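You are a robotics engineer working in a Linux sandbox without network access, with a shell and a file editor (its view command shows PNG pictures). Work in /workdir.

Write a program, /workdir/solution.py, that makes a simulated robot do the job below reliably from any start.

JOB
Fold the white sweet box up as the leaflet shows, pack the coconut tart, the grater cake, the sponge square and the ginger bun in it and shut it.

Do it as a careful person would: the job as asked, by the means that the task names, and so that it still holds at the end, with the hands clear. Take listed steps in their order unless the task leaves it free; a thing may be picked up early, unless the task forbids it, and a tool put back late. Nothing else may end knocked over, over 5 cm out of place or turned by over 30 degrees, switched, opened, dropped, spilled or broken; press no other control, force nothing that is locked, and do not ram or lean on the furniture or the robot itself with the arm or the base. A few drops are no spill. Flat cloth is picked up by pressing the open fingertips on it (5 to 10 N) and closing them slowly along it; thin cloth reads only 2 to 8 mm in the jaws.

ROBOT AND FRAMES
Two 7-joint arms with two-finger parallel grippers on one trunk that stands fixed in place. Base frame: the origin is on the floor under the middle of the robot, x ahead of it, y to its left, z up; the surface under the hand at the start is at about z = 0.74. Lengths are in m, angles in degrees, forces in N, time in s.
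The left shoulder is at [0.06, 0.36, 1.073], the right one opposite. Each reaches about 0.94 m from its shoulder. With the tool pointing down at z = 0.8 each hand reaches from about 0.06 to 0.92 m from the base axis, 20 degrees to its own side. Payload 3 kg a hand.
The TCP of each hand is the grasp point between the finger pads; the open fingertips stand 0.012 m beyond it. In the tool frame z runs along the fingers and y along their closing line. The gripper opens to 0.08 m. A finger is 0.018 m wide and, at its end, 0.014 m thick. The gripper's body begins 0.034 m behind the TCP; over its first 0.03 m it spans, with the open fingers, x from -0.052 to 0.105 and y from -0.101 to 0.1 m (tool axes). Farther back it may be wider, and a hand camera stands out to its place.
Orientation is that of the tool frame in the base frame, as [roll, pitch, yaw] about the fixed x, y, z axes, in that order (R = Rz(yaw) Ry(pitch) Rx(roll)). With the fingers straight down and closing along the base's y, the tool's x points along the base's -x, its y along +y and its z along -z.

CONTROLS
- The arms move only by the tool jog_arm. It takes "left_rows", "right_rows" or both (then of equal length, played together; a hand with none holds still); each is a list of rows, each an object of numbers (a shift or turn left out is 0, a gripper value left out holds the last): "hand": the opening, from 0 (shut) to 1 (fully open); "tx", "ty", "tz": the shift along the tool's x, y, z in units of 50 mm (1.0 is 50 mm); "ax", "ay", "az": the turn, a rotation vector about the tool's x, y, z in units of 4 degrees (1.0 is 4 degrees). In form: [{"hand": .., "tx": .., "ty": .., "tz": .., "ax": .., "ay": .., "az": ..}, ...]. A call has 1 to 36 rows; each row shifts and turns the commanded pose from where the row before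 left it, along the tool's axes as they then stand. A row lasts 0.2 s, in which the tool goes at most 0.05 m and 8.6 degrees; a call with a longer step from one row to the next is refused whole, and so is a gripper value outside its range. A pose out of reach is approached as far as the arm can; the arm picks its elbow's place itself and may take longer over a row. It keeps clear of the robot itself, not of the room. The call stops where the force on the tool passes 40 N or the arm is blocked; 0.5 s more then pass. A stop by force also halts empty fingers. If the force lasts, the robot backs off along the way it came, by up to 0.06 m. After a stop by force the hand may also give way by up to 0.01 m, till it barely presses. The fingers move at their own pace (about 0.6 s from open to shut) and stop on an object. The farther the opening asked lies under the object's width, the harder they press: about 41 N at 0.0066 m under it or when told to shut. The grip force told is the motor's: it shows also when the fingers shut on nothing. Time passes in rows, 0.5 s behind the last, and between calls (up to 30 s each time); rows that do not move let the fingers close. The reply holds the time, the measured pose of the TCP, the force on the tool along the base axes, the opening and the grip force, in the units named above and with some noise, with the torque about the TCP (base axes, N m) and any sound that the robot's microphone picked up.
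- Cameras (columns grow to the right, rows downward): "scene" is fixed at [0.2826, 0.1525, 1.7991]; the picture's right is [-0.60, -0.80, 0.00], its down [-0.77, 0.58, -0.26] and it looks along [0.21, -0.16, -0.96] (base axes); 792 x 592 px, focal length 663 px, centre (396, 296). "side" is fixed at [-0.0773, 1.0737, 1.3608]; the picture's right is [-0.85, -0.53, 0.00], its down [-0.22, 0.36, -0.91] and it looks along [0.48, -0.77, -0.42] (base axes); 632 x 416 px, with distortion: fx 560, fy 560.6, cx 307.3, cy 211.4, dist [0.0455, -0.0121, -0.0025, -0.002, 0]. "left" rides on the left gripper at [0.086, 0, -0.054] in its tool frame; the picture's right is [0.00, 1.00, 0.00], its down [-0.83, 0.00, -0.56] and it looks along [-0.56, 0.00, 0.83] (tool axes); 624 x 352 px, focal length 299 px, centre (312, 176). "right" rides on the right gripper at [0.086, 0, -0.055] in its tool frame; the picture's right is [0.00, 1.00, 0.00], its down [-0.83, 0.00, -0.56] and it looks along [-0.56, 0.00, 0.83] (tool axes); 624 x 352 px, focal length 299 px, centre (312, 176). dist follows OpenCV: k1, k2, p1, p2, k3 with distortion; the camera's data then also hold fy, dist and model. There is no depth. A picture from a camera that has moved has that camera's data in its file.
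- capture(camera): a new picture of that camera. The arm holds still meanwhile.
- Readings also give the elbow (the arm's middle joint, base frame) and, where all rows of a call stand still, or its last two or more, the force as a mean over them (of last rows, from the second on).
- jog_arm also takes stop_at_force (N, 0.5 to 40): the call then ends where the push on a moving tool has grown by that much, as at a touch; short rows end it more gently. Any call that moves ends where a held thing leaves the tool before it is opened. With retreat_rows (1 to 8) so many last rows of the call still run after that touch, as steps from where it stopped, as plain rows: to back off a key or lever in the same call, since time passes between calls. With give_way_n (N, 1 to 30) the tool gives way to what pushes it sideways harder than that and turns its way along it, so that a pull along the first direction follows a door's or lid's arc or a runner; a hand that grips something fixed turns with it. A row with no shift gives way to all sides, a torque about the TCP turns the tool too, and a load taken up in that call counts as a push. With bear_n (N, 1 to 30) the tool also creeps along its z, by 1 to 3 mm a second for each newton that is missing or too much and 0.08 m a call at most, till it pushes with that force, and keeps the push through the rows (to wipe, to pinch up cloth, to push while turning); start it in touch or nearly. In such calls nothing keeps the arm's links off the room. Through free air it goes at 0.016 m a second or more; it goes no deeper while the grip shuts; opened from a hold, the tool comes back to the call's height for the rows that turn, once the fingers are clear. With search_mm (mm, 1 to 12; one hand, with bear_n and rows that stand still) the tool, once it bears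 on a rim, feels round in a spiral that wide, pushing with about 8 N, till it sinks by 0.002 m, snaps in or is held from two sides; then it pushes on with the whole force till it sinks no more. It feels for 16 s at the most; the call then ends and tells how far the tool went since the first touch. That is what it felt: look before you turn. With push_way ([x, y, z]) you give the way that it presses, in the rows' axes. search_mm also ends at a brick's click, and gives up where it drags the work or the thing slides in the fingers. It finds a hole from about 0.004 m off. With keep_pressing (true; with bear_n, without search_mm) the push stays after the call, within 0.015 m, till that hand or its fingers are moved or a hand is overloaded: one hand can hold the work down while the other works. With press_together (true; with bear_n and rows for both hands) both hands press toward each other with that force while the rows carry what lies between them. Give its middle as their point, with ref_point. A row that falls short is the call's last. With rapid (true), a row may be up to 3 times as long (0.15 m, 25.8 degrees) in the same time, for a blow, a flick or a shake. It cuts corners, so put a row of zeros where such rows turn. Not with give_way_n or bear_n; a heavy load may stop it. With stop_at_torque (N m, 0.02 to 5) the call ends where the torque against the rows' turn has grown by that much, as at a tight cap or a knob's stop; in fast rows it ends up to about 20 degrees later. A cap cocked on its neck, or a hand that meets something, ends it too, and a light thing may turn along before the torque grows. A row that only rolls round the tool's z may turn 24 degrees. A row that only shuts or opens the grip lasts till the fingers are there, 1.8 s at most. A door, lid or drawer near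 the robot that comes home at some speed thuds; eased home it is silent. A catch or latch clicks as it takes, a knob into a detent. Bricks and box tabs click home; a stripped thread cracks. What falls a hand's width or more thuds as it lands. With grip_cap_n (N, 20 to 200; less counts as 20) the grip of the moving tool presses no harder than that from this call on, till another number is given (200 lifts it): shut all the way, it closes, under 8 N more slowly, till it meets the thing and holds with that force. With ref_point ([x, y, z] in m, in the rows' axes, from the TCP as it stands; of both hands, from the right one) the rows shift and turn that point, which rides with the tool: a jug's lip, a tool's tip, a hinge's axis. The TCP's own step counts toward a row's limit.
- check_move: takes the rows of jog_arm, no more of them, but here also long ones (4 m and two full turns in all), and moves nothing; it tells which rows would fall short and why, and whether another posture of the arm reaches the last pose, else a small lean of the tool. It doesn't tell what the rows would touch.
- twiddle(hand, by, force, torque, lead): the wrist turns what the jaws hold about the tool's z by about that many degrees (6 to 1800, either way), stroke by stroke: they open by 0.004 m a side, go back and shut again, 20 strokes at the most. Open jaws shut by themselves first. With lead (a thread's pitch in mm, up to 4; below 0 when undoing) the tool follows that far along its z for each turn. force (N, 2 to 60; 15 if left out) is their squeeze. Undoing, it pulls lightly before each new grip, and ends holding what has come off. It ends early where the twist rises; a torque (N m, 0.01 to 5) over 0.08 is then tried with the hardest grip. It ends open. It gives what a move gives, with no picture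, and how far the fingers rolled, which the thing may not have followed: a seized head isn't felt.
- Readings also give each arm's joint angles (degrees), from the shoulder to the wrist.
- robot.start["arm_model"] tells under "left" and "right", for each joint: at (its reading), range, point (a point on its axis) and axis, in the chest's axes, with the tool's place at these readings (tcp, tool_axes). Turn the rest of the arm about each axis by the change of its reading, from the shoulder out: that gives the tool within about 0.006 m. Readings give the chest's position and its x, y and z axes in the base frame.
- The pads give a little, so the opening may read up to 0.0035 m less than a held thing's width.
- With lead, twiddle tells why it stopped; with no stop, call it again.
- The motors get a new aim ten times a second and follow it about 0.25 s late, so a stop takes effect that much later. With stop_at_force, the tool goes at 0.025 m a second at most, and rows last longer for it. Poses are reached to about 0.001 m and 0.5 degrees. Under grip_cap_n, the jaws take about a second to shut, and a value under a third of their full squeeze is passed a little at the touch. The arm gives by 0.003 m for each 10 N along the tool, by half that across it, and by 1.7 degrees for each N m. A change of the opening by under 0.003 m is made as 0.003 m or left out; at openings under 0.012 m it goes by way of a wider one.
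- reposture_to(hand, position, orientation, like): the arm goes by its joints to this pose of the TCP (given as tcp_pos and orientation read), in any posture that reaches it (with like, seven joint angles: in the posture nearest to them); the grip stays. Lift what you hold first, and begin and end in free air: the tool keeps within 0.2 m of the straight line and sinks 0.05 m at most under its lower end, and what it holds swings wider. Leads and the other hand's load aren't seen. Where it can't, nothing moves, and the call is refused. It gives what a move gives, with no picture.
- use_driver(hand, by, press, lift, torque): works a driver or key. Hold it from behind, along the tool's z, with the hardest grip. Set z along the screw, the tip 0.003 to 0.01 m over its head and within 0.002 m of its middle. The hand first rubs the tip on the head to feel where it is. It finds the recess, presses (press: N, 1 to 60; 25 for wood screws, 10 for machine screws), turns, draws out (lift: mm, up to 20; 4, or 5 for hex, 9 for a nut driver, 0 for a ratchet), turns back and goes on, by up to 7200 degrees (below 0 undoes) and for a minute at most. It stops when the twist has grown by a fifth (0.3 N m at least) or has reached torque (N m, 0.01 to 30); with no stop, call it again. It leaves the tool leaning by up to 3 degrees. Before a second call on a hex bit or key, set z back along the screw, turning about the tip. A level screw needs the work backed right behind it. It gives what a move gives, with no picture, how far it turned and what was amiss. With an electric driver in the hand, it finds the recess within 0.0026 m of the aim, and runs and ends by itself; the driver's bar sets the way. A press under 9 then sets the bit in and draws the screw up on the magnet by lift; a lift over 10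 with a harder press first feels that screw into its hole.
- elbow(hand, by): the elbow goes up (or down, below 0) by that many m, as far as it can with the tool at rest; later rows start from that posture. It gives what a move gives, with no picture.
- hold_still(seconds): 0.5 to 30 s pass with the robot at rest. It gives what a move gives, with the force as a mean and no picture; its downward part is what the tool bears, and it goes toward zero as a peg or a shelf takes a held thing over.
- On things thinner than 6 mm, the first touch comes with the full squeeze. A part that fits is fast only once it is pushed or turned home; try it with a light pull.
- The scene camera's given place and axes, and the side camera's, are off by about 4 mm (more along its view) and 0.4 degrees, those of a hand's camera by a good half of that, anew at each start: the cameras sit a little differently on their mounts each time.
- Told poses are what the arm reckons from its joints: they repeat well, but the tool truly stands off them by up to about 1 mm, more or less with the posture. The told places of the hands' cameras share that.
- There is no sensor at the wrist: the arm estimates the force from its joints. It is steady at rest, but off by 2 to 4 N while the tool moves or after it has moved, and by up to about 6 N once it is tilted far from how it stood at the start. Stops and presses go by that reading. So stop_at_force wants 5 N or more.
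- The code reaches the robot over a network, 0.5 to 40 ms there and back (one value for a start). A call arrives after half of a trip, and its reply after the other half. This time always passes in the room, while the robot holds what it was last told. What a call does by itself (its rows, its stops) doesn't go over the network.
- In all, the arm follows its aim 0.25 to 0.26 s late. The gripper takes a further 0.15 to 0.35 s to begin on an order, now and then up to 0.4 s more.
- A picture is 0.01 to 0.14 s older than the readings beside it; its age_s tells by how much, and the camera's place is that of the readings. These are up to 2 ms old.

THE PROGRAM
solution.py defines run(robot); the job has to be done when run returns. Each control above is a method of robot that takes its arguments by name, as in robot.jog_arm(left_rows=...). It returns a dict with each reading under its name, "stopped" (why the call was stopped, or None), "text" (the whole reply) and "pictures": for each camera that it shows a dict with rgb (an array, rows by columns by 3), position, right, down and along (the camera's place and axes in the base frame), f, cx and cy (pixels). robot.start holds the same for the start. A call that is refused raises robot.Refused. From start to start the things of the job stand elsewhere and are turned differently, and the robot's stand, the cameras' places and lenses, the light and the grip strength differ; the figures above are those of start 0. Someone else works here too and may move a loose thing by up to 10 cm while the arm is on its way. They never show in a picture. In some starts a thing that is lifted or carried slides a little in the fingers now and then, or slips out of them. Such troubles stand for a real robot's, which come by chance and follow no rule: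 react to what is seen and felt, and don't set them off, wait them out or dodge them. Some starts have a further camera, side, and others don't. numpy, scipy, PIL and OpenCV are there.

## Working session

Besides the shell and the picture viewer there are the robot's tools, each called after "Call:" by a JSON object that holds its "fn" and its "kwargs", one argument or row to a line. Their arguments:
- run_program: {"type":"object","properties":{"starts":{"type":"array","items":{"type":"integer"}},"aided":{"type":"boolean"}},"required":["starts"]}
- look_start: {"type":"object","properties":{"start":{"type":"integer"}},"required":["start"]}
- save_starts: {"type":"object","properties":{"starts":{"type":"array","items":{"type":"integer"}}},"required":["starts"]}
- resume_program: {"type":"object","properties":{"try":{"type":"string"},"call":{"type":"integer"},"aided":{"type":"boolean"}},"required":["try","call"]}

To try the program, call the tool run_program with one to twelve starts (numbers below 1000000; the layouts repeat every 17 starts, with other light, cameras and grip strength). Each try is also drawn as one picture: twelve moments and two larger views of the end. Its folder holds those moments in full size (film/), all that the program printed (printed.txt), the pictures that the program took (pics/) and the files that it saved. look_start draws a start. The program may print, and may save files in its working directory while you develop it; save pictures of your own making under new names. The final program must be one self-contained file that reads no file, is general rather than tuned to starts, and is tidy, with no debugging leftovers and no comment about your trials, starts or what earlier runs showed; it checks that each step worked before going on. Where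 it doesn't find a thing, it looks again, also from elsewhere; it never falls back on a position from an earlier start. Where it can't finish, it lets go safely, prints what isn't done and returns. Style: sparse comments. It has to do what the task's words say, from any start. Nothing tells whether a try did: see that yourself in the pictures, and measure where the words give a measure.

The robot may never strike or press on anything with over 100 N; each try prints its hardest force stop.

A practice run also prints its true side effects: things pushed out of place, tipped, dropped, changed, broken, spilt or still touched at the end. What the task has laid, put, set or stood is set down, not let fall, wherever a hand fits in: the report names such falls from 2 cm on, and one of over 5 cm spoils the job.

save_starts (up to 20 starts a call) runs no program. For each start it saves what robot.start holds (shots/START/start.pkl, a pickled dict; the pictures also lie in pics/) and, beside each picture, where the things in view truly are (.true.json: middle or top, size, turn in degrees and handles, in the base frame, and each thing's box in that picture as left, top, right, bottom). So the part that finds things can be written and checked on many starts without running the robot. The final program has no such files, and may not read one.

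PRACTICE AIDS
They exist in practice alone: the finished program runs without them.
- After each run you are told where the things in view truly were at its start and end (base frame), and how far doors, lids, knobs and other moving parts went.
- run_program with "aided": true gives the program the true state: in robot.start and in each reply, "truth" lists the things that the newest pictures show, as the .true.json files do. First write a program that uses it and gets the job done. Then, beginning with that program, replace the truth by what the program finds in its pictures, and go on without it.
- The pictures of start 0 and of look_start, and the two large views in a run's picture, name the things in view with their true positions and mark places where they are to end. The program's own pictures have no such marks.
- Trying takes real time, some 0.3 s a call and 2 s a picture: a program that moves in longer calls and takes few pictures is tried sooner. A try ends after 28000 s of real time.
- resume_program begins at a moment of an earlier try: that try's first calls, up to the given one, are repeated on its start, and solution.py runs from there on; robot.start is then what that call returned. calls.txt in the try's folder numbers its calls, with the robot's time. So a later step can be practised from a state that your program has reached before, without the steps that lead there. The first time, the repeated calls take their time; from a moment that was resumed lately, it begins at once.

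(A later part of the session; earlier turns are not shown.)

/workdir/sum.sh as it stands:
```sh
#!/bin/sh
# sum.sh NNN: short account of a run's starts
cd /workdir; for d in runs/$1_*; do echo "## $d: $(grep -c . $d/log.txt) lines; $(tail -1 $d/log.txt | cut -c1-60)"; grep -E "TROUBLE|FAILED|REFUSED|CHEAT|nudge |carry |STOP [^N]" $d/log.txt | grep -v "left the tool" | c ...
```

Call:
{"fn": "run_program", "kwargs": {
  "starts": [29,30,31,32,33,34,35,36,37,38,39,40],
  "aided": true
}}

```text
start 29: the program ran to its end; ended at 1035 s after 740 calls; force stops 0; side effects: none; picture: runs/130_start29/film.png
truly, at the start (base frame, m): white sweet box middle [0.57, 0.195, 0.741], turned 19.0 degrees; coconut tart middle [0.632, -0.202, 0.762], turned 55.0 degrees; white sweet box inside top [0.569, 0.197, 0.743], turned 19.0 degrees; grater cake middle [0.565, -0.155, 0.762], turned 59.0 degrees; sponge square middle [0.498, -0.108, 0.762], turned 50.0 degrees; ginger bun middle [0.43, -0.061, 0.762], turned 55.0 degrees; white sweet box right side middle [0.67, 0.23, 0.741], turned to 0.0 degrees (shut 90.0, open 0.0); white sweet box front wall middle [0.607, 0.09, 0.741], turned to -0.0 degrees (shut 90.0, open 0.0); white sweet box left side middle [0.47, 0.16, 0.741], turned to 0.0 degrees (shut 90.0, open 0.0); white sweet box back wall middle [0.533, 0.3, 0.741], turned to -0.0 degrees (shut 90.0, open 0.0); white sweet box wall top middle [0.616, 0.064, 0.741], turned to -0.0 degrees (shut 90.0, open 0.0); white sweet box right front ear middle [0.707, 0.124, 0.741], turned to -0.0 degrees (shut 90.0, open 0.0); white sweet box left front ear middle [0.507, 0.054, 0.741], turned to -0.0 degrees (shut 90.0, open 0.0); white sweet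 box right back ear middle [0.633, 0.335, 0.741], turned to 0.0 degrees (shut 90.0, open 0.0); white sweet box left back ear middle [0.433, 0.264, 0.741], turned to 0.0 degrees (shut 90.0, open 0.0); white sweet box inner wall middle [0.625, 0.038, 0.741], turned to 0.0 degrees (shut 90.0, open 0.0)
truly, at the end (base frame, m): white sweet box middle [0.564, 0.115, 0.741], turned 21.0 degrees; coconut tart middle [0.584, 0.161, 0.753], turned 122.0 degrees; white sweet box inside top [0.563, 0.117, 0.743], turned 21.0 degrees; grater cake middle [0.519, 0.136, 0.753], turned 156.0 degrees; sponge square middle [0.61, 0.095, 0.753], turned -114.0 degrees; ginger bun middle [0.544, 0.071, 0.753], turned 121.0 degrees
truly, parts that move: white sweet box right side turns from 90 (shut) to 0 (open) degrees: 0 at the start, -0.1 to 149.5 on the way, 89.4 at the end; white sweet box front wall turns from 90 (shut) to 0 (open) degrees: -0 at the start, -0.2 to 90.5 on the way, 89.5 at the end; white sweet box left side turns from 90 (shut) to 0 (open) degrees: 0 at the start, 0 to 149.6 on the way, 89.4 at the end; white sweet box back wall turns from 90 (shut) to 0 (open) degrees: -0 at the start, -0.9 to 90.5 on the way, 90.4 at the end; white sweet box wall top turns from 90 (shut) to 0 (open) degrees: -0 at the start, -0.1 to 98.4 on the way, 80.1 at the end; white sweet box right front ear turns from 90 (shut) to 0 (open) degrees: -0 at the start, -32 to 108.1 on the way, 89.6 at the end; white sweet box left front ear turns from 90 (shut) to 0 (open) degrees: -0 at the start, -32.4 to 107.9 on the way, 89.6 at the end; white sweet box right back ear turns from 90 (shut) to 0 (open) degrees: 0 at the start, -32.5 to 154 on the way, 89.9 at the end
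shut_lid: the lid rests at 86 degrees
shut_lid: the lid rests at 86 degrees
shut_lid: the lid rests at 86 degrees
shut_lid: the lid rests at 86 degrees
Not done: shut_lid

start 30: the program ran to its end; ended at 926 s after 686 calls; force stops 0; side effects: none; picture: runs/130_start30/film.png
truly, at the start (base frame, m): white sweet box middle [0.597, 0.219, 0.741], turned 11.0 degrees; coconut tart middle [0.592, -0.166, 0.762], turned -83.0 degrees; white sweet box inside top [0.597, 0.22, 0.743], turned 11.0 degrees; grater cake middle [0.674, -0.156, 0.762], turned -79.0 degrees; sponge square middle [0.755, -0.147, 0.762], turned -88.0 degrees; ginger bun middle [0.837, -0.137, 0.762], turned -83.0 degrees; white sweet box right side middle [0.702, 0.239, 0.741], turned to 0.0 degrees (shut 90.0, open 0.0); white sweet box back wall middle [0.576, 0.328, 0.741], turned to -0.0 degrees (shut 90.0, open 0.0); white sweet box right back ear middle [0.68, 0.348, 0.741], turned to 0.0 degrees (shut 90.0, open 0.0); cooling board middle [0.715, -0.152, 0.746], turned -83.0 degrees; white sweet box front wall middle [0.619, 0.11, 0.741], turned to -0.0 degrees (shut 90.0, open 0.0); white sweet box left side middle [0.493, 0.198, 0.741], turned to 0.0 degrees (shut 90.0, open 0.0); white sweet box right front ear middle [0.723, 0.129, 0.741], turned to -0.0 degrees (shut 90.0, open 0.0); white sweet box left back ear middle [0.472, 0.307, 0.741], turned to 0.0 degrees (shut 90.0, open 0.0); white sweet box lid middle [0.555, 0.432, 0.741], turned to 0.0 degrees (shut 90.0, open 0.0); white sweet box wall top middle [0.624, 0.082, 0.741], turned to -0.0 degrees (shut 90.0, open 0.0)
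truly, at the end (base frame, m): white sweet box middle [0.562, 0.115, 0.741], turned 20.0 degrees; coconut tart middle [0.583, 0.162, 0.753], turned -18.0 degrees; white sweet box inside top [0.562, 0.117, 0.743], turned 20.0 degrees; grater cake middle [0.518, 0.138, 0.753], turned 65.0 degrees; sponge square middle [0.606, 0.096, 0.753], turned 67.0 degrees; ginger bun middle [0.541, 0.072, 0.753], turned 165.0 degrees
truly, parts that move: white sweet box right side turns from 90 (shut) to 0 (open) degrees: 0 at the start, 0 to 148.5 on the way, 89.4 at the end; white sweet box back wall turns from 90 (shut) to 0 (open) degrees: -0 at the start, -1 to 90.5 on the way, 90.5 at the end; white sweet box right back ear turns from 90 (shut) to 0 (open) degrees: 0 at the start, -28.5 to 154.7 on the way, 89.2 at the end; white sweet box front wall turns from 90 (shut) to 0 (open) degrees: -0 at the start, -0.1 to 90.3 on the way, 89.5 at the end; white sweet box left side turns from 90 (shut) to 0 (open) degrees: 0 at the start, -0.1 to 150.3 on the way, 89.4 at the end; white sweet box right front ear turns from 90 (shut) to 0 (open) degrees: -0 at the start, -28 to 107.8 on the way, 89.6 at the end; white sweet box left back ear turns from 90 (shut) to 0 (open) degrees: 0 at the start, -35.4 to 154.1 on the way, 90 at the end; white sweet box lid turns from 90 (shut) to 0 (open) degrees: 0 at the start, -4 to 91.3 on the way, 91.3 at the end
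Done.

start 31: the program ran to its end; ended at 974 s after 708 calls; force stops 0; side effects: none; picture: runs/130_start31/film.png
truly, at the start (base frame, m): white sweet box middle [0.564, 0.172, 0.741], turned 41.0 degrees; coconut tart middle [0.489, -0.228, 0.762], turned -61.0 degrees; white sweet box inside top [0.563, 0.173, 0.743], turned 41.0 degrees; grater cake middle [0.561, -0.188, 0.762], turned -57.0 degrees; sponge square middle [0.633, -0.148, 0.762], turned -66.0 degrees; ginger bun middle [0.705, -0.108, 0.762], turned -61.0 degrees; cooling board middle [0.597, -0.168, 0.746], turned -61.0 degrees; white sweet box back wall middle [0.491, 0.256, 0.741], turned to -0.0 degrees (shut 90.0, open 0.0); white sweet box left side middle [0.484, 0.102, 0.741], turned to 0.0 degrees (shut 90.0, open 0.0); white sweet box right side middle [0.645, 0.241, 0.741], turned to -0.0 degrees (shut 90.0, open 0.0); white sweet box front wall middle [0.637, 0.087, 0.741], turned to -0.0 degrees (shut 90.0, open 0.0); white sweet box left back ear middle [0.412, 0.186, 0.741], turned to 0.0 degrees (shut 90.0, open 0.0); white sweet box right back ear middle [0.572, 0.325, 0.741], turned to 0.0 degrees (shut 90.0, open 0.0); white sweet box wall top middle [0.655, 0.066, 0.741], turned to -0.0 degrees (shut 90.0, open 0.0); white sweet box left front ear middle [0.557, 0.017, 0.741], turned to -0.0 degrees (shut 90.0, open 0.0); white sweet box right front ear middle [0.718, 0.155, 0.741], turned to -0.0 degrees (shut 90.0, open 0.0)
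truly, at the end (base frame, m): white sweet box middle [0.561, 0.119, 0.741], turned 20.0 degrees; coconut tart middle [0.58, 0.166, 0.753], turned -41.0 degrees; white sweet box inside top [0.561, 0.12, 0.743], turned 20.0 degrees; grater cake middle [0.517, 0.142, 0.753], turned 66.0 degrees; sponge square middle [0.605, 0.1, 0.753], turned 65.0 degrees; ginger bun middle [0.54, 0.075, 0.753], turned 9.0 degrees
truly, parts that move: white sweet box back wall turns from 90 (shut) to 0 (open) degrees: -0 at the start, -1.1 to 90.2 on the way, 90.2 at the end; white sweet box left side turns from 90 (shut) to 0 (open) degrees: 0 at the start, -0.1 to 150.4 on the way, 89.3 at the end; white sweet box right side turns from 90 (shut) to 0 (open) degrees: -0 at the start, -0 to 148.4 on the way, 89.3 at the end; white sweet box front wall turns from 90 (shut) to 0 (open) degrees: -0 at the start, -0.1 to 90.1 on the way, 89.4 at the end; white sweet box left back ear turns from 90 (shut) to 0 (open) degrees: 0 at the start, -36.1 to 154.7 on the way, 90 at the end; white sweet box right back ear turns from 90 (shut) to 0 (open) degrees: 0 at the start, -28.2 to 155.5 on the way, 89 at the end; white sweet box wall top turns from 90 (shut) to 0 (open) degrees: -0 at the start, -0.1 to 97.9 on the way, 84.5 at the end; white sweet box left front ear turns from 90 (shut) to 0 (open) degrees: -0 at the start, -35.6 to 108.3 on the way, 89.6 at the end
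pack: the sponge square is not between the jaws
Done.

start 32: the program ran to its end; ended at 904 s after 647 calls; force stops 0; side effects: none; picture: runs/130_start32/film.png
truly, at the start (base frame, m): white sweet box middle [0.601, 0.178, 0.741], turned -2.0 degrees; coconut tart middle [0.558, -0.089, 0.762], turned -103.0 degrees; white sweet box inside top [0.601, 0.18, 0.743], turned -2.0 degrees; grater cake middle [0.638, -0.107, 0.762], turned -99.0 degrees; sponge square middle [0.718, -0.125, 0.762], turned -108.0 degrees; ginger bun middle [0.798, -0.143, 0.762], turned -103.0 degrees; white sweet box back wall middle [0.604, 0.29, 0.741], turned to -0.0 degrees (shut 90.0, open 0.0); white sweet box left back ear middle [0.498, 0.292, 0.741], turned to 0.0 degrees (shut 90.0, open 0.0); white sweet box right back ear middle [0.71, 0.286, 0.741], turned to 0.0 degrees (shut 90.0, open 0.0); white sweet box left side middle [0.495, 0.181, 0.741], turned to 0.0 degrees (shut 90.0, open 0.0); white sweet box lid middle [0.608, 0.395, 0.741], turned to 0.0 degrees (shut 90.0, open 0.0); white sweet box right side middle [0.707, 0.175, 0.741], turned to 0.0 degrees (shut 90.0, open 0.0); white sweet box left lid wing middle [0.512, 0.402, 0.741], turned to 0.0 degrees (shut 90.0, open 0.0); white sweet box right lid wing middle [0.704, 0.396, 0.741], turned to 0.0 degrees (shut 90.0, open 0.0); cooling board middle [0.678, -0.116, 0.746], turned -103.0 degrees; white sweet box front wall middle [0.598, 0.067, 0.741], turned to -0.0 degrees (shut 90.0, open 0.0)
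truly, at the end (base frame, m): white sweet box middle [0.563, 0.116, 0.741], turned 20.0 degrees; coconut tart middle [0.583, 0.163, 0.753], turned -36.0 degrees; white sweet box inside top [0.563, 0.118, 0.743], turned 20.0 degrees; grater cake middle [0.52, 0.138, 0.753], turned 64.0 degrees; sponge square middle [0.609, 0.096, 0.753], turned 65.0 degrees; ginger bun middle [0.544, 0.074, 0.753], turned -82.0 degrees
truly, parts that move: white sweet box back wall turns from 90 (shut) to 0 (open) degrees: -0 at the start, -1 to 90.5 on the way, 90.5 at the end; white sweet box left back ear turns from 90 (shut) to 0 (open) degrees: 0 at the start, -35.9 to 154.9 on the way, 89.9 at the end; white sweet box right back ear turns from 90 (shut) to 0 (open) degrees: 0 at the start, -26.8 to 154.9 on the way, 89.5 at the end; white sweet box left side turns from 90 (shut) to 0 (open) degrees: 0 at the start, -0.1 to 150.4 on the way, 89.3 at the end; white sweet box lid turns from 90 (shut) to 0 (open) degrees: 0 at the start, -6.3 to 90.7 on the way, 90.7 at the end; white sweet box right side turns from 90 (shut) to 0 (open) degrees: 0 at the start, 0 to 147.6 on the way, 89.3 at the end; white sweet box left lid wing turns from 90 (shut) to 0 (open) degrees: 0 at the start, 0 to 121.4 on the way, 87.8 at the end; white sweet box right lid wing turns from 90 (shut) to 0 (open) degrees: 0 at the start, 0 to 121.2 on the way, 87.8 at the end
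Done.

start 33: the program ran to its end; ended at 951 s after 693 calls; force stops 0; side effects: none; picture: runs/130_start33/film.png
truly, at the start (base frame, m): white sweet box middle [0.609, 0.234, 0.741], turned -19.0 degrees; coconut tart middle [0.732, -0.286, 0.762], turned -14.0 degrees; white sweet box inside top [0.61, 0.236, 0.743], turned -19.0 degrees; grater cake middle [0.752, -0.207, 0.762], turned -10.0 degrees; sponge square middle [0.772, -0.127, 0.762], turned -19.0 degrees; ginger bun middle [0.792, -0.048, 0.762], turned -14.0 degrees; white sweet box back wall middle [0.646, 0.339, 0.741], turned to -0.0 degrees (shut 90.0, open 0.0); white sweet box left back ear middle [0.546, 0.373, 0.741], turned to 0.0 degrees (shut 90.0, open 0.0); white sweet box left side middle [0.509, 0.269, 0.741], turned to 0.0 degrees (shut 90.0, open 0.0); white sweet box right back ear middle [0.746, 0.304, 0.741], turned to 0.0 degrees (shut 90.0, open 0.0); white sweet box lid middle [0.681, 0.439, 0.741], turned to 0.0 degrees (shut 90.0, open 0.0); white sweet box right side middle [0.709, 0.199, 0.741], turned to 0.0 degrees (shut 90.0, open 0.0); white sweet box left lid wing middle [0.591, 0.474, 0.741], turned to 0.0 degrees (shut 90.0, open 0.0); white sweet box front wall middle [0.572, 0.129, 0.741], turned to -0.0 degrees (shut 90.0, open 0.0); white sweet box left front ear middle [0.472, 0.163, 0.741], turned to -0.0 degrees (shut 90.0, open 0.0); white sweet box right lid wing middle [0.772, 0.41, 0.741], turned to 0.0 degrees (shut 90.0, open 0.0)
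truly, at the end (base frame, m): white sweet box middle [0.594, 0.116, 0.741], turned 8.0 degrees; coconut tart middle [0.625, 0.156, 0.753], turned 39.0 degrees; white sweet box inside top [0.594, 0.117, 0.743], turned 8.0 degrees; grater cake middle [0.555, 0.148, 0.753], turned 143.0 degrees; sponge square middle [0.632, 0.088, 0.753], turned 143.0 degrees; ginger bun middle [0.565, 0.078, 0.753], turned -93.0 degrees
truly, parts that move: white sweet box back wall turns from 90 (shut) to 0 (open) degrees: -0 at the start, -1.1 to 90.5 on the way, 90.5 at the end; white sweet box left back ear turns from 90 (shut) to 0 (open) degrees: 0 at the start, -33.9 to 154.6 on the way, 90 at the end; white sweet box left side turns from 90 (shut) to 0 (open) degrees: 0 at the start, -0.1 to 149.8 on the way, 89.3 at the end; white sweet box right back ear turns from 90 (shut) to 0 (open) degrees: 0 at the start, -29 to 155.1 on the way, 90 at the end; white sweet box lid turns from 90 (shut) to 0 (open) degrees: 0 at the start, -3.3 to 90.8 on the way, 90.8 at the end; white sweet box right side turns from 90 (shut) to 0 (open) degrees: 0 at the start, 0 to 148.6 on the way, 89.3 at the end; white sweet box left lid wing turns from 90 (shut) to 0 (open) degrees: 0 at the start, 0 to 120.7 on the way, 87.8 at the end; white sweet box front wall turns from 90 (shut) to 0 (open) degrees: -0 at the start, -0.3 to 90.5 on the way, 89.5 at the end
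Done.

start 34: the program ran to its end; ended at 925 s after 667 calls; force stops 0; side effects: none; picture: runs/130_start34/film.png
truly, at the start (base frame, m): white sweet box middle [0.533, 0.143, 0.741], turned 5.0 degrees; coconut tart middle [0.629, -0.336, 0.762], turned 9.0 degrees; white sweet box inside top [0.533, 0.145, 0.743], turned 5.0 degrees; grater cake middle [0.616, -0.255, 0.762], turned 13.0 degrees; sponge square middle [0.604, -0.174, 0.762], turned 4.0 degrees; ginger bun middle [0.591, -0.093, 0.762], turned 9.0 degrees; white sweet box right side middle [0.639, 0.152, 0.741], turned to 0.0 degrees (shut 90.0, open 0.0); cooling board middle [0.61, -0.214, 0.746], turned 9.0 degrees; white sweet box right back ear middle [0.63, 0.262, 0.741], turned to 0.0 degrees (shut 90.0, open 0.0); white sweet box right front ear middle [0.648, 0.04, 0.741], turned to -0.0 degrees (shut 90.0, open 0.0); white sweet box back wall middle [0.525, 0.254, 0.741], turned to -0.0 degrees (shut 90.0, open 0.0); white sweet box front wall middle [0.542, 0.032, 0.741], turned to -0.0 degrees (shut 90.0, open 0.0); white sweet box wall top middle [0.544, 0.005, 0.741], turned to -0.0 degrees (shut 90.0, open 0.0); white sweet box left side middle [0.428, 0.135, 0.741], turned to -0.0 degrees (shut 90.0, open 0.0); white sweet box inner wall middle [0.547, -0.023, 0.741], turned to 0.0 degrees (shut 90.0, open 0.0); leaflet middle [0.911, 0.132, 0.873], turned -81.0 degrees
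truly, at the end (base frame, m): white sweet box middle [0.563, 0.118, 0.741], turned 20.0 degrees; coconut tart middle [0.583, 0.163, 0.753], turned 30.0 degrees; white sweet box inside top [0.563, 0.119, 0.743], turned 20.0 degrees; grater cake middle [0.518, 0.14, 0.753], turned 155.0 degrees; sponge square middle [0.608, 0.098, 0.753], turned 155.0 degrees; ginger bun middle [0.543, 0.073, 0.753], turned 75.0 degrees
truly, parts that move: white sweet box right side turns from 90 (shut) to 0 (open) degrees: 0 at the start, 0 to 148.4 on the way, 89.3 at the end; white sweet box right back ear turns from 90 (shut) to 0 (open) degrees: 0 at the start, -28.3 to 154.7 on the way, 89.1 at the end; white sweet box right front ear turns from 90 (shut) to 0 (open) degrees: -0 at the start, -27.9 to 107.8 on the way, 89.6 at the end; white sweet box back wall turns from 90 (shut) to 0 (open) degrees: -0 at the start, -1.1 to 90.5 on the way, 90.5 at the end; white sweet box front wall turns from 90 (shut) to 0 (open) degrees: -0 at the start, -0.5 to 90.5 on the way, 89.4 at the end; white sweet box wall top turns from 90 (shut) to 0 (open) degrees: -0 at the start, -0.1 to 98.4 on the way, 86 at the end; white sweet box left side turns from 90 (shut) to 0 (open) degrees: -0 at the start, -0.1 to 150.5 on the way, 89.3 at the end; white sweet box inner wall turns from 90 (shut) to 0 (open) degrees: 0 at the start, 0 to 100.7 on the way, 93.1 at the end
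Done.

start 35: the program ran to its end; ended at 463 s after 203 calls; force stops 0; side effects: none; picture: runs/130_start35/film.png
truly, at the start (base frame, m): white sweet box middle [0.382, 0.224, 0.741], turned -16.0 degrees; coconut tart middle [0.568, -0.017, 0.762], turned -162.0 degrees; white sweet box inside top [0.383, 0.226, 0.743], turned -16.0 degrees; grater cake middle [0.593, -0.095, 0.762], turned -158.0 degrees; sponge square middle [0.619, -0.173, 0.762], turned -167.0 degrees; ginger bun middle [0.644, -0.251, 0.762], turned -162.0 degrees; cooling board middle [0.606, -0.134, 0.746], turned -162.0 degrees; white sweet box right back ear middle [0.514, 0.302, 0.741], turned to 0.0 degrees (shut 90.0, open 0.0); white sweet box right side middle [0.485, 0.195, 0.741], turned to 0.0 degrees (shut 90.0, open 0.0); white sweet box back wall middle [0.412, 0.331, 0.741], turned to -0.0 degrees (shut 90.0, open 0.0); leaflet middle [0.752, 0.352, 0.873], turned -87.0 degrees; white sweet box right lid wing middle [0.534, 0.41, 0.741], turned to 0.0 degrees (shut 90.0, open 0.0); white sweet box lid middle [0.441, 0.433, 0.741], turned to 0.0 degrees (shut 90.0, open 0.0); white sweet box right front ear middle [0.454, 0.087, 0.741], turned to -0.0 degrees (shut 90.0, open 0.0); white sweet box left back ear middle [0.31, 0.359, 0.741], turned to 0.0 degrees (shut 90.0, open 0.0); white sweet box front wall middle [0.352, 0.117, 0.741], turned to -0.0 degrees (shut 90.0, open 0.0)
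truly, at the end (base frame, m): white sweet box middle [0.464, 0.27, 0.742], turned 16.0 degrees; coconut tart middle [0.568, -0.017, 0.762], turned -162.0 degrees; white sweet box inside top [0.463, 0.271, 0.743], turned 16.0 degrees; grater cake middle [0.593, -0.095, 0.762], turned -158.0 degrees; sponge square middle [0.619, -0.173, 0.762], turned -167.0 degrees; ginger bun middle [0.644, -0.251, 0.762], turned -162.0 degrees; white sweet box lid flap middle [0.378, 0.577, 0.741], turned to 0.0 degrees (shut 90.0, open 0.0); white sweet box right lid wing middle [0.497, 0.508, 0.742], turned to 0.9 degrees (shut 90.0, open 0.0); white sweet box lid middle [0.406, 0.479, 0.741], turned to 0.0 degrees (shut 90.0, open 0.0); white sweet box right back ear middle [0.524, 0.401, 0.763], turned to 0.8 degrees (shut 90.0, open 0.0); white sweet box left lid wing middle [0.312, 0.456, 0.742], turned to 1.4 degrees (shut 90.0, open 0.0); white sweet box back wall middle [0.434, 0.377, 0.742], turned to -0.0 degrees (shut 90.0, open 0.0)
truly, parts that move: white sweet box right back ear turns from 90 (shut) to 0 (open) degrees: 0 at the start, 0 to 2.6 on the way, 0.8 at the end; white sweet box right side turns from 90 (shut) to 0 (open) degrees: 0 at the start, 0 to 107.5 on the way, 60.4 at the end; white sweet box back wall turns from 90 (shut) to 0 (open) degrees: -0 at the start, -1.1 to 3.9 on the way, -0 at the end; white sweet box right lid wing turns from 90 (shut) to 0 (open) degrees: 0 at the start, 0 to 0.9 on the way, 0.9 at the end; white sweet box lid turns from 90 (shut) to 0 (open) degrees: 0 at the start, 0 to 0.2 on the way, 0 at the end; white sweet box right front ear turns from 90 (shut) to 0 (open) degrees: -0 at the start, -0 to -0 on the way,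 0 at the end; white sweet box left back ear turns from 90 (shut) to 0 (open) degrees: 0 at the start, 0 to 0.2 on the way, 0.2 at the end; white sweet box front wall turns from 90 (shut) to 0 (open) degrees: -0 at the start, -0 to 1.5 on the way, 0.5 at the end
fold_back_corners: there is no room to go on
fold_back_corners: there is no room to go on
fold_back_corners: there is no room to go on
fold_back_corners: there is no room to go on
Not done: fold_back_corners, fold_front, fold_lid_parts, bend_lid, pack coconut tart, pack grater cake, pack sponge square, pack ginger bun, fold_lid_in, shut_lid

start 36: the program ran to its end; ended at 891 s after 656 calls; force stops 0; side effects: none; picture: runs/130_start36/film.png
truly, at the start (base frame, m): white sweet box middle [0.517, 0.191, 0.741], turned 50.0 degrees; coconut tart middle [0.457, -0.146, 0.762], turned -87.0 degrees; white sweet box inside top [0.516, 0.192, 0.743], turned 50.0 degrees; grater cake middle [0.539, -0.142, 0.762], turned -83.0 degrees; sponge square middle [0.621, -0.139, 0.762], turned -92.0 degrees; ginger bun middle [0.703, -0.135, 0.762], turned -87.0 degrees; cooling board middle [0.58, -0.14, 0.746], turned -87.0 degrees; white sweet box back wall middle [0.432, 0.262, 0.741], turned to -0.0 degrees (shut 90.0, open 0.0); white sweet box right side middle [0.585, 0.272, 0.741], turned to -0.0 degrees (shut 90.0, open 0.0); white sweet box right back ear middle [0.5, 0.343, 0.741], turned to 0.0 degrees (shut 90.0, open 0.0); white sweet box left front ear middle [0.536, 0.037, 0.741], turned to -0.0 degrees (shut 90.0, open 0.0); white sweet box left side middle [0.449, 0.109, 0.741], turned to 0.0 degrees (shut 90.0, open 0.0); white sweet box left back ear middle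 [0.364, 0.18, 0.741], turned to 0.0 degrees (shut 90.0, open 0.0); white sweet box front wall middle [0.603, 0.119, 0.741], turned to -0.0 degrees (shut 90.0, open 0.0); white sweet box lid middle [0.35, 0.329, 0.741], turned to -0.0 degrees (shut 90.0, open 0.0); white sweet box right front ear middle [0.672, 0.2, 0.741], turned to -0.0 degrees (shut 90.0, open 0.0)
truly, at the end (base frame, m): white sweet box middle [0.563, 0.116, 0.741], turned 20.0 degrees; coconut tart middle [0.584, 0.162, 0.753], turned -22.0 degrees; white sweet box inside top [0.563, 0.117, 0.743], turned 20.0 degrees; grater cake middle [0.52, 0.138, 0.753], turned 65.0 degrees; sponge square middle [0.61, 0.095, 0.753], turned 65.0 degrees; ginger bun middle [0.543, 0.072, 0.753], turned -22.0 degrees
truly, parts that move: white sweet box back wall turns from 90 (shut) to 0 (open) degrees: -0 at the start, -1 to 90.5 on the way, 90.5 at the end; white sweet box right side turns from 90 (shut) to 0 (open) degrees: -0 at the start, -0 to 149.4 on the way, 89.3 at the end; white sweet box right back ear turns from 90 (shut) to 0 (open) degrees: 0 at the start, -31.7 to 155 on the way, 89.5 at the end; white sweet box left front ear turns from 90 (shut) to 0 (open) degrees: -0 at the start, -33.1 to 107.6 on the way, 89.6 at the end; white sweet box left side turns from 90 (shut) to 0 (open) degrees: 0 at the start, 0 to 149.8 on the way, 89.3 at the end; white sweet box left back ear turns from 90 (shut) to 0 (open) degrees: 0 at the start, -33.6 to 154.7 on the way, 90 at the end; white sweet box front wall turns from 90 (shut) to 0 (open) degrees: -0 at the start, -0.4 to 90.3 on the way, 89.5 at the end; white sweet box lid turns from 90 (shut) to 0 (open) degrees: -0 at the start, -3.2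 to 91.2 on the way, 91.2 at the end
Done.

start 37: the program ran to its end; ended at 949 s after 702 calls; force stops 0; side effects: none; picture: runs/130_start37/film.png
truly, at the start (base frame, m): white sweet box middle [0.501, 0.208, 0.741], turned -7.0 degrees; coconut tart middle [0.635, -0.133, 0.762], turned 162.0 degrees; white sweet box inside top [0.501, 0.21, 0.743], turned -7.0 degrees; grater cake middle [0.609, -0.211, 0.762], turned 166.0 degrees; sponge square middle [0.583, -0.288, 0.762], turned 157.0 degrees; ginger bun middle [0.557, -0.366, 0.762], turned 162.0 degrees; cooling board middle [0.596, -0.25, 0.746], turned 162.0 degrees; white sweet box right back ear middle [0.62, 0.304, 0.741], turned to 0.0 degrees (shut 90.0, open 0.0); white sweet box right side middle [0.606, 0.194, 0.741], turned to 0.0 degrees (shut 90.0, open 0.0); white sweet box back wall middle [0.515, 0.318, 0.741], turned to -0.0 degrees (shut 90.0, open 0.0); white sweet box right lid wing middle [0.624, 0.414, 0.741], turned to 0.0 degrees (shut 90.0, open 0.0); white sweet box right front ear middle [0.592, 0.083, 0.741], turned to -0.0 degrees (shut 90.0, open 0.0); white sweet box lid middle [0.528, 0.423, 0.741], turned to 0.0 degrees (shut 90.0, open 0.0); white sweet box front wall middle [0.487, 0.097, 0.741], turned to -0.0 degrees (shut 90.0, open 0.0); white sweet box left back ear middle [0.409, 0.331, 0.741], turned to 0.0 degrees (shut 90.0, open 0.0); white sweet box left side middle [0.395, 0.221, 0.741], turned to 0.0 degrees (shut 90.0, open 0.0)
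truly, at the end (base frame, m): white sweet box middle [0.531, 0.199, 0.741], turned 6.0 degrees; coconut tart middle [0.563, 0.241, 0.753], turned -148.0 degrees; white sweet box inside top [0.531, 0.201, 0.743], turned 6.0 degrees; grater cake middle [0.493, 0.231, 0.753], turned -129.0 degrees; sponge square middle [0.569, 0.17, 0.753], turned -40.0 degrees; ginger bun middle [0.5, 0.162, 0.753], turned -146.0 degrees
truly, parts that move: white sweet box right back ear turns from 90 (shut) to 0 (open) degrees: 0 at the start, -36 to 154.9 on the way, 89.1 at the end; white sweet box right side turns from 90 (shut) to 0 (open) degrees: 0 at the start, 0 to 150.5 on the way, 89.3 at the end; white sweet box back wall turns from 90 (shut) to 0 (open) degrees: -0 at the start, -1 to 90.5 on the way, 90.5 at the end; white sweet box right lid wing turns from 90 (shut) to 0 (open) degrees: 0 at the start, 0 to 120.6 on the way, 87.8 at the end; white sweet box right front ear turns from 90 (shut) to 0 (open) degrees: -0 at the start, -35.5 to 107.4 on the way, 89.6 at the end; white sweet box lid turns from 90 (shut) to 0 (open) degrees: 0 at the start, -3.2 to 91.1 on the way, 91.1 at the end; white sweet box front wall turns from 90 (shut) to 0 (open) degrees: -0 at the start, -0.1 to 90.1 on the way, 89.4 at the end; white sweet box left back ear turns from 90 (shut) to 0 (open) degrees: 0 at the start, -28.3 to 154.3 on the way, 90 at the end
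pack: the grater cake is not between the jaws
Done.

start 38: the program ran to its end; ended at 910 s after 667 calls; force stops 0; side effects: none; picture: runs/130_start38/film.png
truly, at the start (base frame, m): white sweet box middle [0.65, 0.253, 0.741], turned 14.0 degrees; coconut tart middle [0.616, -0.118, 0.762], turned 177.0 degrees; white sweet box inside top [0.65, 0.254, 0.743], turned 14.0 degrees; grater cake middle [0.612, -0.2, 0.762], turned -179.0 degrees; sponge square middle [0.607, -0.282, 0.762], turned 172.0 degrees; ginger bun middle [0.602, -0.364, 0.762], turned 177.0 degrees; white sweet box left side middle [0.547, 0.227, 0.741], turned to 0.0 degrees (shut 90.0, open 0.0); white sweet box left front ear middle [0.574, 0.118, 0.741], turned to -0.0 degrees (shut 90.0, open 0.0); white sweet box front wall middle [0.677, 0.144, 0.741], turned to -0.0 degrees (shut 90.0, open 0.0); white sweet box left back ear middle [0.521, 0.335, 0.741], turned to 0.0 degrees (shut 90.0, open 0.0); white sweet box wall top middle [0.683, 0.117, 0.741], turned to -0.0 degrees (shut 90.0, open 0.0); white sweet box back wall middle [0.624, 0.361, 0.741], turned to -0.0 degrees (shut 90.0, open 0.0); white sweet box inner wall middle [0.69, 0.091, 0.741], turned to 0.0 degrees (shut 90.0, open 0.0); white sweet box right side middle [0.754, 0.278, 0.741], turned to 0.0 degrees (shut 90.0, open 0.0); white sweet box right front ear middle [0.78, 0.168, 0.741], turned to -0.0 degrees (shut 90.0, open 0.0); cooling board middle [0.609, -0.241, 0.746], turned 177.0 degrees
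truly, at the end (base frame, m): white sweet box middle [0.564, 0.118, 0.741], turned 20.0 degrees; coconut tart middle [0.585, 0.164, 0.753], turned -118.0 degrees; white sweet box inside top [0.564, 0.119, 0.743], turned 20.0 degrees; grater cake middle [0.519, 0.141, 0.753], turned -25.0 degrees; sponge square middle [0.609, 0.098, 0.753], turned -26.0 degrees; ginger bun middle [0.544, 0.077, 0.753], turned -163.0 degrees
truly, parts that move: white sweet box left side turns from 90 (shut) to 0 (open) degrees: 0 at the start, -0.1 to 151.4 on the way, 89.3 at the end; white sweet box left front ear turns from 90 (shut) to 0 (open) degrees: -0 at the start, -39.3 to 108 on the way, 89.6 at the end; white sweet box front wall turns from 90 (shut) to 0 (open) degrees: -0 at the start, -0.2 to 90.3 on the way, 89.5 at the end; white sweet box left back ear turns from 90 (shut) to 0 (open) degrees: 0 at the start, -39.8 to 155.2 on the way, 90 at the end; white sweet box wall top turns from 90 (shut) to 0 (open) degrees: -0 at the start, -0.1 to 97.2 on the way, 80.6 at the end; white sweet box back wall turns from 90 (shut) to 0 (open) degrees: -0 at the start, -1.2 to 90.5 on the way, 90.5 at the end; white sweet box inner wall turns from 90 (shut) to 0 (open) degrees: 0 at the start, 0 to 109.5 on the way, 98.5 at the end; white sweet box right side turns from 90 (shut) to 0 (open) degrees: 0 at the start, 0 to 147.3 on the way, 89.3 at the end
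Done.

start 39: the program ran to its end; ended at 917 s after 666 calls; force stops 0; side effects: none; picture: runs/130_start39/film.png
truly, at the start (base frame, m): white sweet box middle [0.615, 0.233, 0.741], turned -31.0 degrees; coconut tart middle [0.789, -0.263, 0.762], turned 23.0 degrees; white sweet box inside top [0.616, 0.235, 0.743], turned -31.0 degrees; grater cake middle [0.757, -0.187, 0.762], turned 27.0 degrees; sponge square middle [0.725, -0.112, 0.762], turned 18.0 degrees; ginger bun middle [0.693, -0.036, 0.762], turned 23.0 degrees; white sweet box front wall middle [0.558, 0.138, 0.741], turned to -0.0 degrees (shut 90.0, open 0.0); white sweet box wall top middle [0.544, 0.114, 0.741], turned to -0.0 degrees (shut 90.0, open 0.0); white sweet box right side middle [0.706, 0.179, 0.741], turned to 0.0 degrees (shut 90.0, open 0.0); white sweet box left side middle [0.524, 0.288, 0.741], turned to 0.0 degrees (shut 90.0, open 0.0); white sweet box inner wall middle [0.53, 0.09, 0.741], turned to 0.0 degrees (shut 90.0, open 0.0); white sweet box right front ear middle [0.648, 0.082, 0.741], turned to -0.0 degrees (shut 90.0, open 0.0); white sweet box left front ear middle [0.466, 0.191, 0.741], turned to -0.0 degrees (shut 90.0, open 0.0); white sweet box back wall middle [0.672, 0.329, 0.741], turned to -0.0 degrees (shut 90.0, open 0.0); cooling board middle [0.741, -0.149, 0.746], turned 23.0 degrees; white sweet box right back ear middle [0.763, 0.274, 0.741], turned to 0.0 degrees (shut 90.0, open 0.0)
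truly, at the end (base frame, m): white sweet box middle [0.562, 0.116, 0.741], turned 21.0 degrees; coconut tart middle [0.582, 0.16, 0.753], turned 89.0 degrees; white sweet box inside top [0.562, 0.118, 0.743], turned 21.0 degrees; grater cake middle [0.518, 0.138, 0.753], turned 155.0 degrees; sponge square middle [0.607, 0.097, 0.753], turned 66.0 degrees; ginger bun middle [0.543, 0.072, 0.753], turned 88.0 degrees
truly, parts that move: white sweet box front wall turns from 90 (shut) to 0 (open) degrees: -0 at the start, -0.2 to 90.1 on the way, 89.4 at the end; white sweet box wall top turns from 90 (shut) to 0 (open) degrees: -0 at the start, -0.1 to 97.6 on the way, 84.6 at the end; white sweet box right side turns from 90 (shut) to 0 (open) degrees: 0 at the start, 0 to 147.9 on the way, 89.3 at the end; white sweet box left side turns from 90 (shut) to 0 (open) degrees: 0 at the start, -0.1 to 149.6 on the way, 89.3 at the end; white sweet box inner wall turns from 90 (shut) to 0 (open) degrees: 0 at the start, -0.8 to 100.6 on the way, 94.5 at the end; white sweet box right front ear turns from 90 (shut) to 0 (open) degrees: -0 at the start, -27.4 to 108 on the way, 89.6 at the end; white sweet box left front ear turns from 90 (shut) to 0 (open) degrees: -0 at the start, -32.3 to 107.9 on the way, 89.6 at the end; white sweet box back wall turns from 90 (shut) to 0 (open) degrees: -0 at the start, -0.9 to 90.5 on the way, 90.5 at the end
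Done.

start 40: the program ran to its end; ended at 951 s after 664 calls; force stops 0; side effects: none; picture: runs/130_start40/film.png
truly, at the start (base frame, m): white sweet box middle [0.603, 0.341, 0.741], turned 6.0 degrees; coconut tart middle [0.766, 0.051, 0.762], turned 108.0 degrees; white sweet box inside top [0.603, 0.343, 0.743], turned 6.0 degrees; grater cake middle [0.688, 0.025, 0.762], turned 112.0 degrees; sponge square middle [0.61, 0.0, 0.762], turned 103.0 degrees; ginger bun middle [0.532, -0.026, 0.762], turned 108.0 degrees; white sweet box left side middle [0.498, 0.33, 0.741], turned to 0.0 degrees (shut 90.0, open 0.0); white sweet box left back ear middle [0.487, 0.441, 0.741], turned to 0.0 degrees (shut 90.0, open 0.0); white sweet box left front ear middle [0.509, 0.218, 0.741], turned to -0.0 degrees (shut 90.0, open 0.0); white sweet box back wall middle [0.592, 0.452, 0.741], turned to -0.0 degrees (shut 90.0, open 0.0); white sweet box left lid wing middle [0.485, 0.551, 0.741], turned to 0.0 degrees (shut 90.0, open 0.0); cooling board middle [0.649, 0.013, 0.746], turned 108.0 degrees; white sweet box front wall middle [0.615, 0.231, 0.741], turned to -0.0 degrees (shut 90.0, open 0.0); white sweet box lid middle [0.581, 0.557, 0.741], turned to 0.0 degrees (shut 90.0, open 0.0); white sweet box wall top middle [0.618, 0.203, 0.741], turned to -0.0 degrees (shut 90.0, open 0.0); white sweet box inner wall middle [0.62, 0.175, 0.741], turned to 0.0 degrees (shut 90.0, open 0.0)
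truly, at the end (base frame, m): white sweet box middle [0.56, 0.15, 0.741], turned 8.0 degrees; coconut tart middle [0.589, 0.196, 0.753], turned 161.0 degrees; white sweet box inside top [0.56, 0.152, 0.743], turned 8.0 degrees; grater cake middle [0.522, 0.183, 0.753], turned -127.0 degrees; sponge square middle [0.6, 0.123, 0.753], turned -128.0 degrees; ginger bun middle [0.531, 0.114, 0.753], turned 160.0 degrees
truly, parts that move: white sweet box left side turns from 90 (shut) to 0 (open) degrees: 0 at the start, -0.1 to 149.9 on the way, 89.3 at the end; white sweet box left back ear turns from 90 (shut) to 0 (open) degrees: 0 at the start, -34.1 to 155 on the way, 90 at the end; white sweet box left front ear turns from 90 (shut) to 0 (open) degrees: -0 at the start, -33.7 to 107.3 on the way, 89.6 at the end; white sweet box back wall turns from 90 (shut) to 0 (open) degrees: -0 at the start, -1 to 90.4 on the way, 90.4 at the end; white sweet box left lid wing turns from 90 (shut) to 0 (open) degrees: 0 at the start, 0 to 120.5 on the way, 87.8 at the end; white sweet box front wall turns from 90 (shut) to 0 (open) degrees: -0 at the start, -1.1 to 90.4 on the way, 89.5 at the end; white sweet box lid turns from 90 (shut) to 0 (open) degrees: 0 at the start, -4.2 to 91.1 on the way, 91.1 at the end; white sweet box wall top turns from 90 (shut) to 0 (open) degrees: -0 at the start, -0.1 to 97.6 on the way, 82.1 at the end
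Done.
```

```bash
cd /workdir && ./sum.sh 130 130; grep -A60 "== fold_lid_in" runs/130_start29/log.txt | sed -E 's/(RS|LS|RB|LB|RF|LF|FW|WT|IW)\??=[0-9.-]+ //g' | grep -v " path " | cut -c1-170 | head -40
```

```text
## runs/130_start29: 297 lines; END t=1035 pics 164
38 nudge 0 55
345 carry [515.  177.9  18.8] [575. 195.   2.]
466 carry [578.1 194.6   2.2] [560. 120.  20.]
671 TROUBLE the lid rests at 86 degrees
694 TROUBLE the lid rests at 86 degrees
715 TROUBLE the lid rests at 86 degrees
737 TROUBLE the lid rests at 86 degrees
## runs/130_start30: 256 lines; END t=926 pics 141
213 carry [596.3 218.5  10.8] [560. 200.   4.]
485 carry [560.3 200.7   4.7] [560. 120.  20.]
## runs/130_start31: 274 lines; END t=974 pics 151
93 carry [562.5 169.   40.7] [560. 200.   4.]
459 carry [560.7 202.9   3.7] [560. 120.  20.]
579 TROUBLE the sponge square is not between the jaws
## runs/130_start32: 252 lines; END t=904 pics 139
213 carry [599.3 175.4  -0.5] [560. 235.   4.]
447 carry [561.  235.7   4.6] [560. 120.  20.]
## runs/130_start33: 257 lines; END t=951 pics 141
94 carry [605.7 232.5 -17.9] [624. 200.  -8.]
484 carry [628.  198.   -8.7] [592. 120.   8.]
## runs/130_start34: 255 lines; END t=925 pics 139
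94 carry [531.7 143.5   5.1] [560. 200.  -8.]
451 carry [564.6 205.5  -8.9] [560. 120.  20.]
## runs/130_start35: 79 lines; END t=463 pics 53
99 carry [379.1 223.3 -15.1] [432. 235.  -8.]
141 carry [428.8 235.6  -8.1] [464. 270.  16.]
172 TROUBLE there is no room to go on
183 TROUBLE there is no room to go on
192 TROUBLE there is no room to go on
201 TROUBLE there is no room to go on
## runs/130_start36: 253 lines; END t=891 pics 139
93 carry [517.5 188.5  50.9] [560. 200.   4.]
459 carry [565.4 199.4   4.2] [560. 120.  20.]
## runs/130_start37: 264 lines; END t=949 pics 143
141 carry [494.2 211.1  -6.7] [528. 200.   4.]
531 TROUBLE the grater cake is not between the jaws
## runs/130_start38: 255 lines; END t=910 pics 135
206 carry [647.4 252.4  14.7] [560. 235.   4.]
457 carry [562.8 236.8   4.4] [560. 120.  20.]
## runs/130_start39: 252 lines; END t=917 pics 139
222 carry [603.7 238.3 -29.9] [560. 200.   4.]
463 carry [560.9 200.9   5.5] [560. 120.  20.]
## runs/130_start40: 250 lines; END t=951 pics 137
215 carry [595.6 342.2   6.9] [560. 270. -20.]
437 carry [563.8 268.3 -20. ] [560. 155.   8.]
16:50:56
629 == fold_lid_in t=850
629 make_room shut 0.2s
630 plan l (20, 0) room 116
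634 look slr d2 sh0.99 [564. 118.  20.] err[ 1.2 -0.9  0.1] WT=90(80) BW=42(44)~1.2 LID=22(20)~1.4 1.1s
634 plan r 22 room 37
639 plan l 15 room 37
643 look slr d1 sh0.99 [564. 118.  20.] err[ 1.  -1.2  0.3]  0.6s
646 squeezed l[ 92. 171. 169.] e[ 0.2 -0.2  0.4] w0.0/31 r[-93. 170. 167.] e[-0.4 -0.5 -0.1] w0.0/30 BW=43 FL=100 RW=90 LID=20 LW=91 box[-0.6  1.5  1. ] -0 t0
653 set l[ 92. -32.  69.] e[-0.3 -1.2 -0.1] w0.0/30 r[-94. -32.  67.] e[-0.6 -0.7 -1.1] w0.0/30 BW?=77 FL=100 RW=91 LID=73 LW=92 box[-1.  -2.6  1. ] 1 t0
658 look slr d3 sh0.99 [564. 114.  21.] err[ 0.  -0.6 -0.3] WT=90(80) IW=90(99) BW=90~0.6 LID=73(73)~0.8 1.2s
658 == shut_lid t=900
658 plan r 0 room 58
663 look rs d1 sh0.96 [565. 116.  21.] err[ 0.6  0.8 -0.4] WT=90(80) IW=90(99) 0.5s
667 pressed r[ -0. -48.  61.] e[-0.1  0.   0.7] w0.0/30 BW?=90 FL=100 RW=88 LID=91 LW=88 box[-0.9 -0.5  1. ] 0 t0
668 plan r (20, -25) room 127
671 look rs d0 sh0.99 [564. 116.  21.] err[ 0.4  0.9 -0.3] WT=90(80) IW=90(99) LID=86(91)~0.8 FL=92(100) 0.7s
671 TROUBLE the lid rests at 86 degrees
671 halt l[133. 538. 335.] e[ 0.1 -0.8 -1.1] w0.0/30 r[-100.  -66.  151.] e[-0.7 -0.  -0.4] w0.0/30 BW?=90 FL=100 RW?=88 LID=91 LW=88 box[-0.7 -0.7  1. ] 0 t0
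675 repost right [ 18.6   0.3 -15.5 132.3  -0.2  32.2 -17. ] [  2.9   0.3   0.1 132.2  -0.2  32.6 -17. ]
677 plan l (-40, 0) room 91
679 plan r (50, 0) room 221
681 repost right [-13.1   1.8  16.3 118.8  -0.6  57.  -31.9] [  4.7   1.7  -1.8 118.9   0.2  56.9 -32.6]
683 look slr d1 sh0.99 [565. 115.  21.] err[ 1.1 -0.1 -0.4] WT=90(80) IW=90(99) BW=90~0.4 LID=87(91)~0.5 FL=92(100) RF=85(90) 0.7s
683 == shut_lid t=944
683 plan r 0 room 58
686 look rs d1 sh0.96 [565. 116.  21.] err[ 1.3  1.1 -0.2] WT=90(80) IW=90(99) FL=92(100) RF=85(90) 0.4s
690 pressed r[  0. -48.  62.] e[0.3 0.1 1.1] w0.0/31 BW?=90 FL=100 RW=88 LID=91 LW=88 box[-1.6 -0.6  1. ] 0 t0
691 plan r (20, -25) room 127
694 look rs d1 sh0.99 [565. 116.  21.] err[ 0.8  0.8 -0.3] WT=90(80) IW=90(99) LID=86(91)~0.8 FL=92(100) RF=84(90) 0.6s
694 TROUBLE the lid rests at 86 degrees
694 halt l[132. 539. 336.] e[-0.2 -0.  -0.2] w0.0/30 r[-98. -67. 151.] e[ 0.  -0.9  0.1] w0.0/30 BW?=90 FL=100 RW?=88 LID=91 LW=88 box[-1.  -0.5  1. ] 0 t0
698 plan l (-40, 0) room 92
700 plan r (50, 0) room 221
702 repost right [-10.8   1.7  13.8 119.   -0.8  56.7 -31.7] [  5.9   1.7  -3.1 118.9  -0.   56.8 -32.4]
704 look slr d0 sh0.99 [565. 115.  21.] err[ 0.8  0.3 -0.4] WT=90(80) IW=90(99) BW=90~0.4 LID=87(91)~0.5 FL=92(100) RF=85(90) 0.5s
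704 == shut_lid t=977
704 plan r 0 room 58
707 look rs d0 sh0.96 [565. 116.  20.] err[ 0.8  0.7 -0.5] WT=90(80) IW=90(99) FL=92(100) RF=85(90) 0.4s
711 pressed r[ -0. -48.  62.] e[-0.1  0.1  1.1] w0.0/30 BW?=90 FL=100 RW=88 LID=91 LW=88 box[-1.  -0.3  1. ] 1 t0
712 plan r (20, -25) room 127
```

```bash
cd /workdir && cat src/vl.py; python src/vl.py runs/130_start29 671 1.5; cp /tmp/m.png /tmp/m1.png; grep -h "look rs\|look ls" runs/130_start*/log.txt | grep "LID=[89].*~" | sed -E 's/.*(LID=[^ ]*).*/\1/' | tr '\n' ' '
```

```text
# vl.py dir n [k]: redo look n offline and draw it
import sys; sys.path.insert(0,'/workdir/src')
from off import *
def redo(d,n):
    st,vs,loose,T,F=pickle.load(open(f'{d}/look{n}.pkl','rb'))
    b=restore(st); views=b.blind([load_view(b,d,k) for k in vs]); return b,views,loose,T,F
if __name__=='__main__':
    d,n=sys.argv[1],int(sys.argv[2]); b,views,loose,T,F=redo(d,n)
    if 'true' in sys.argv: b.angles.update(T); b.spot=F
    elif 'prior' not in sys.argv:
        try: b.look(views=views,loose=loose)
        except Trouble as t: print(t)
    print(b.spot,F,{k:(round(a),T.get(k)) for k,a in b.angles.items() if abs(a)>2})
    show(b,views,k=float(sys.argv[3]) if len(sys.argv)>3 else 1,cols=2)
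[564.4 115.9  20.7] [564. 115.  21.] {'front': (88, 89.5), 'top': (90, 80.1), 'inner': (90, 99.0), 'back': (91, None), 'lid': (86, 91.0), 'flap': (92, 99.7), 'far side': (91, None), 'far back ear': (86, None), 'far front ear': (86, 89.6), 'far wing': (89, None), 'near side': (89, 89.3), 'near back ear': (86, 90.0), 'near front ear': (89, 89.6), 'near wing': (90, 87.8)}
LID=86(91)~0.8 LID=86(91)~0.8 LID=86(91)~0.8 LID=86(91)~0.8 LID=90(91)~0.5 LID=89(91)~0.6 LID=88(91)~0.6 LID=97(91)~2.5 LID=89(91)~0.6 LID=89(91)~0.7 LID=97(91)~2.3 LID=89(91)~0.5 LID=88(91)~0.8 LID=89(91)~0.7 
```

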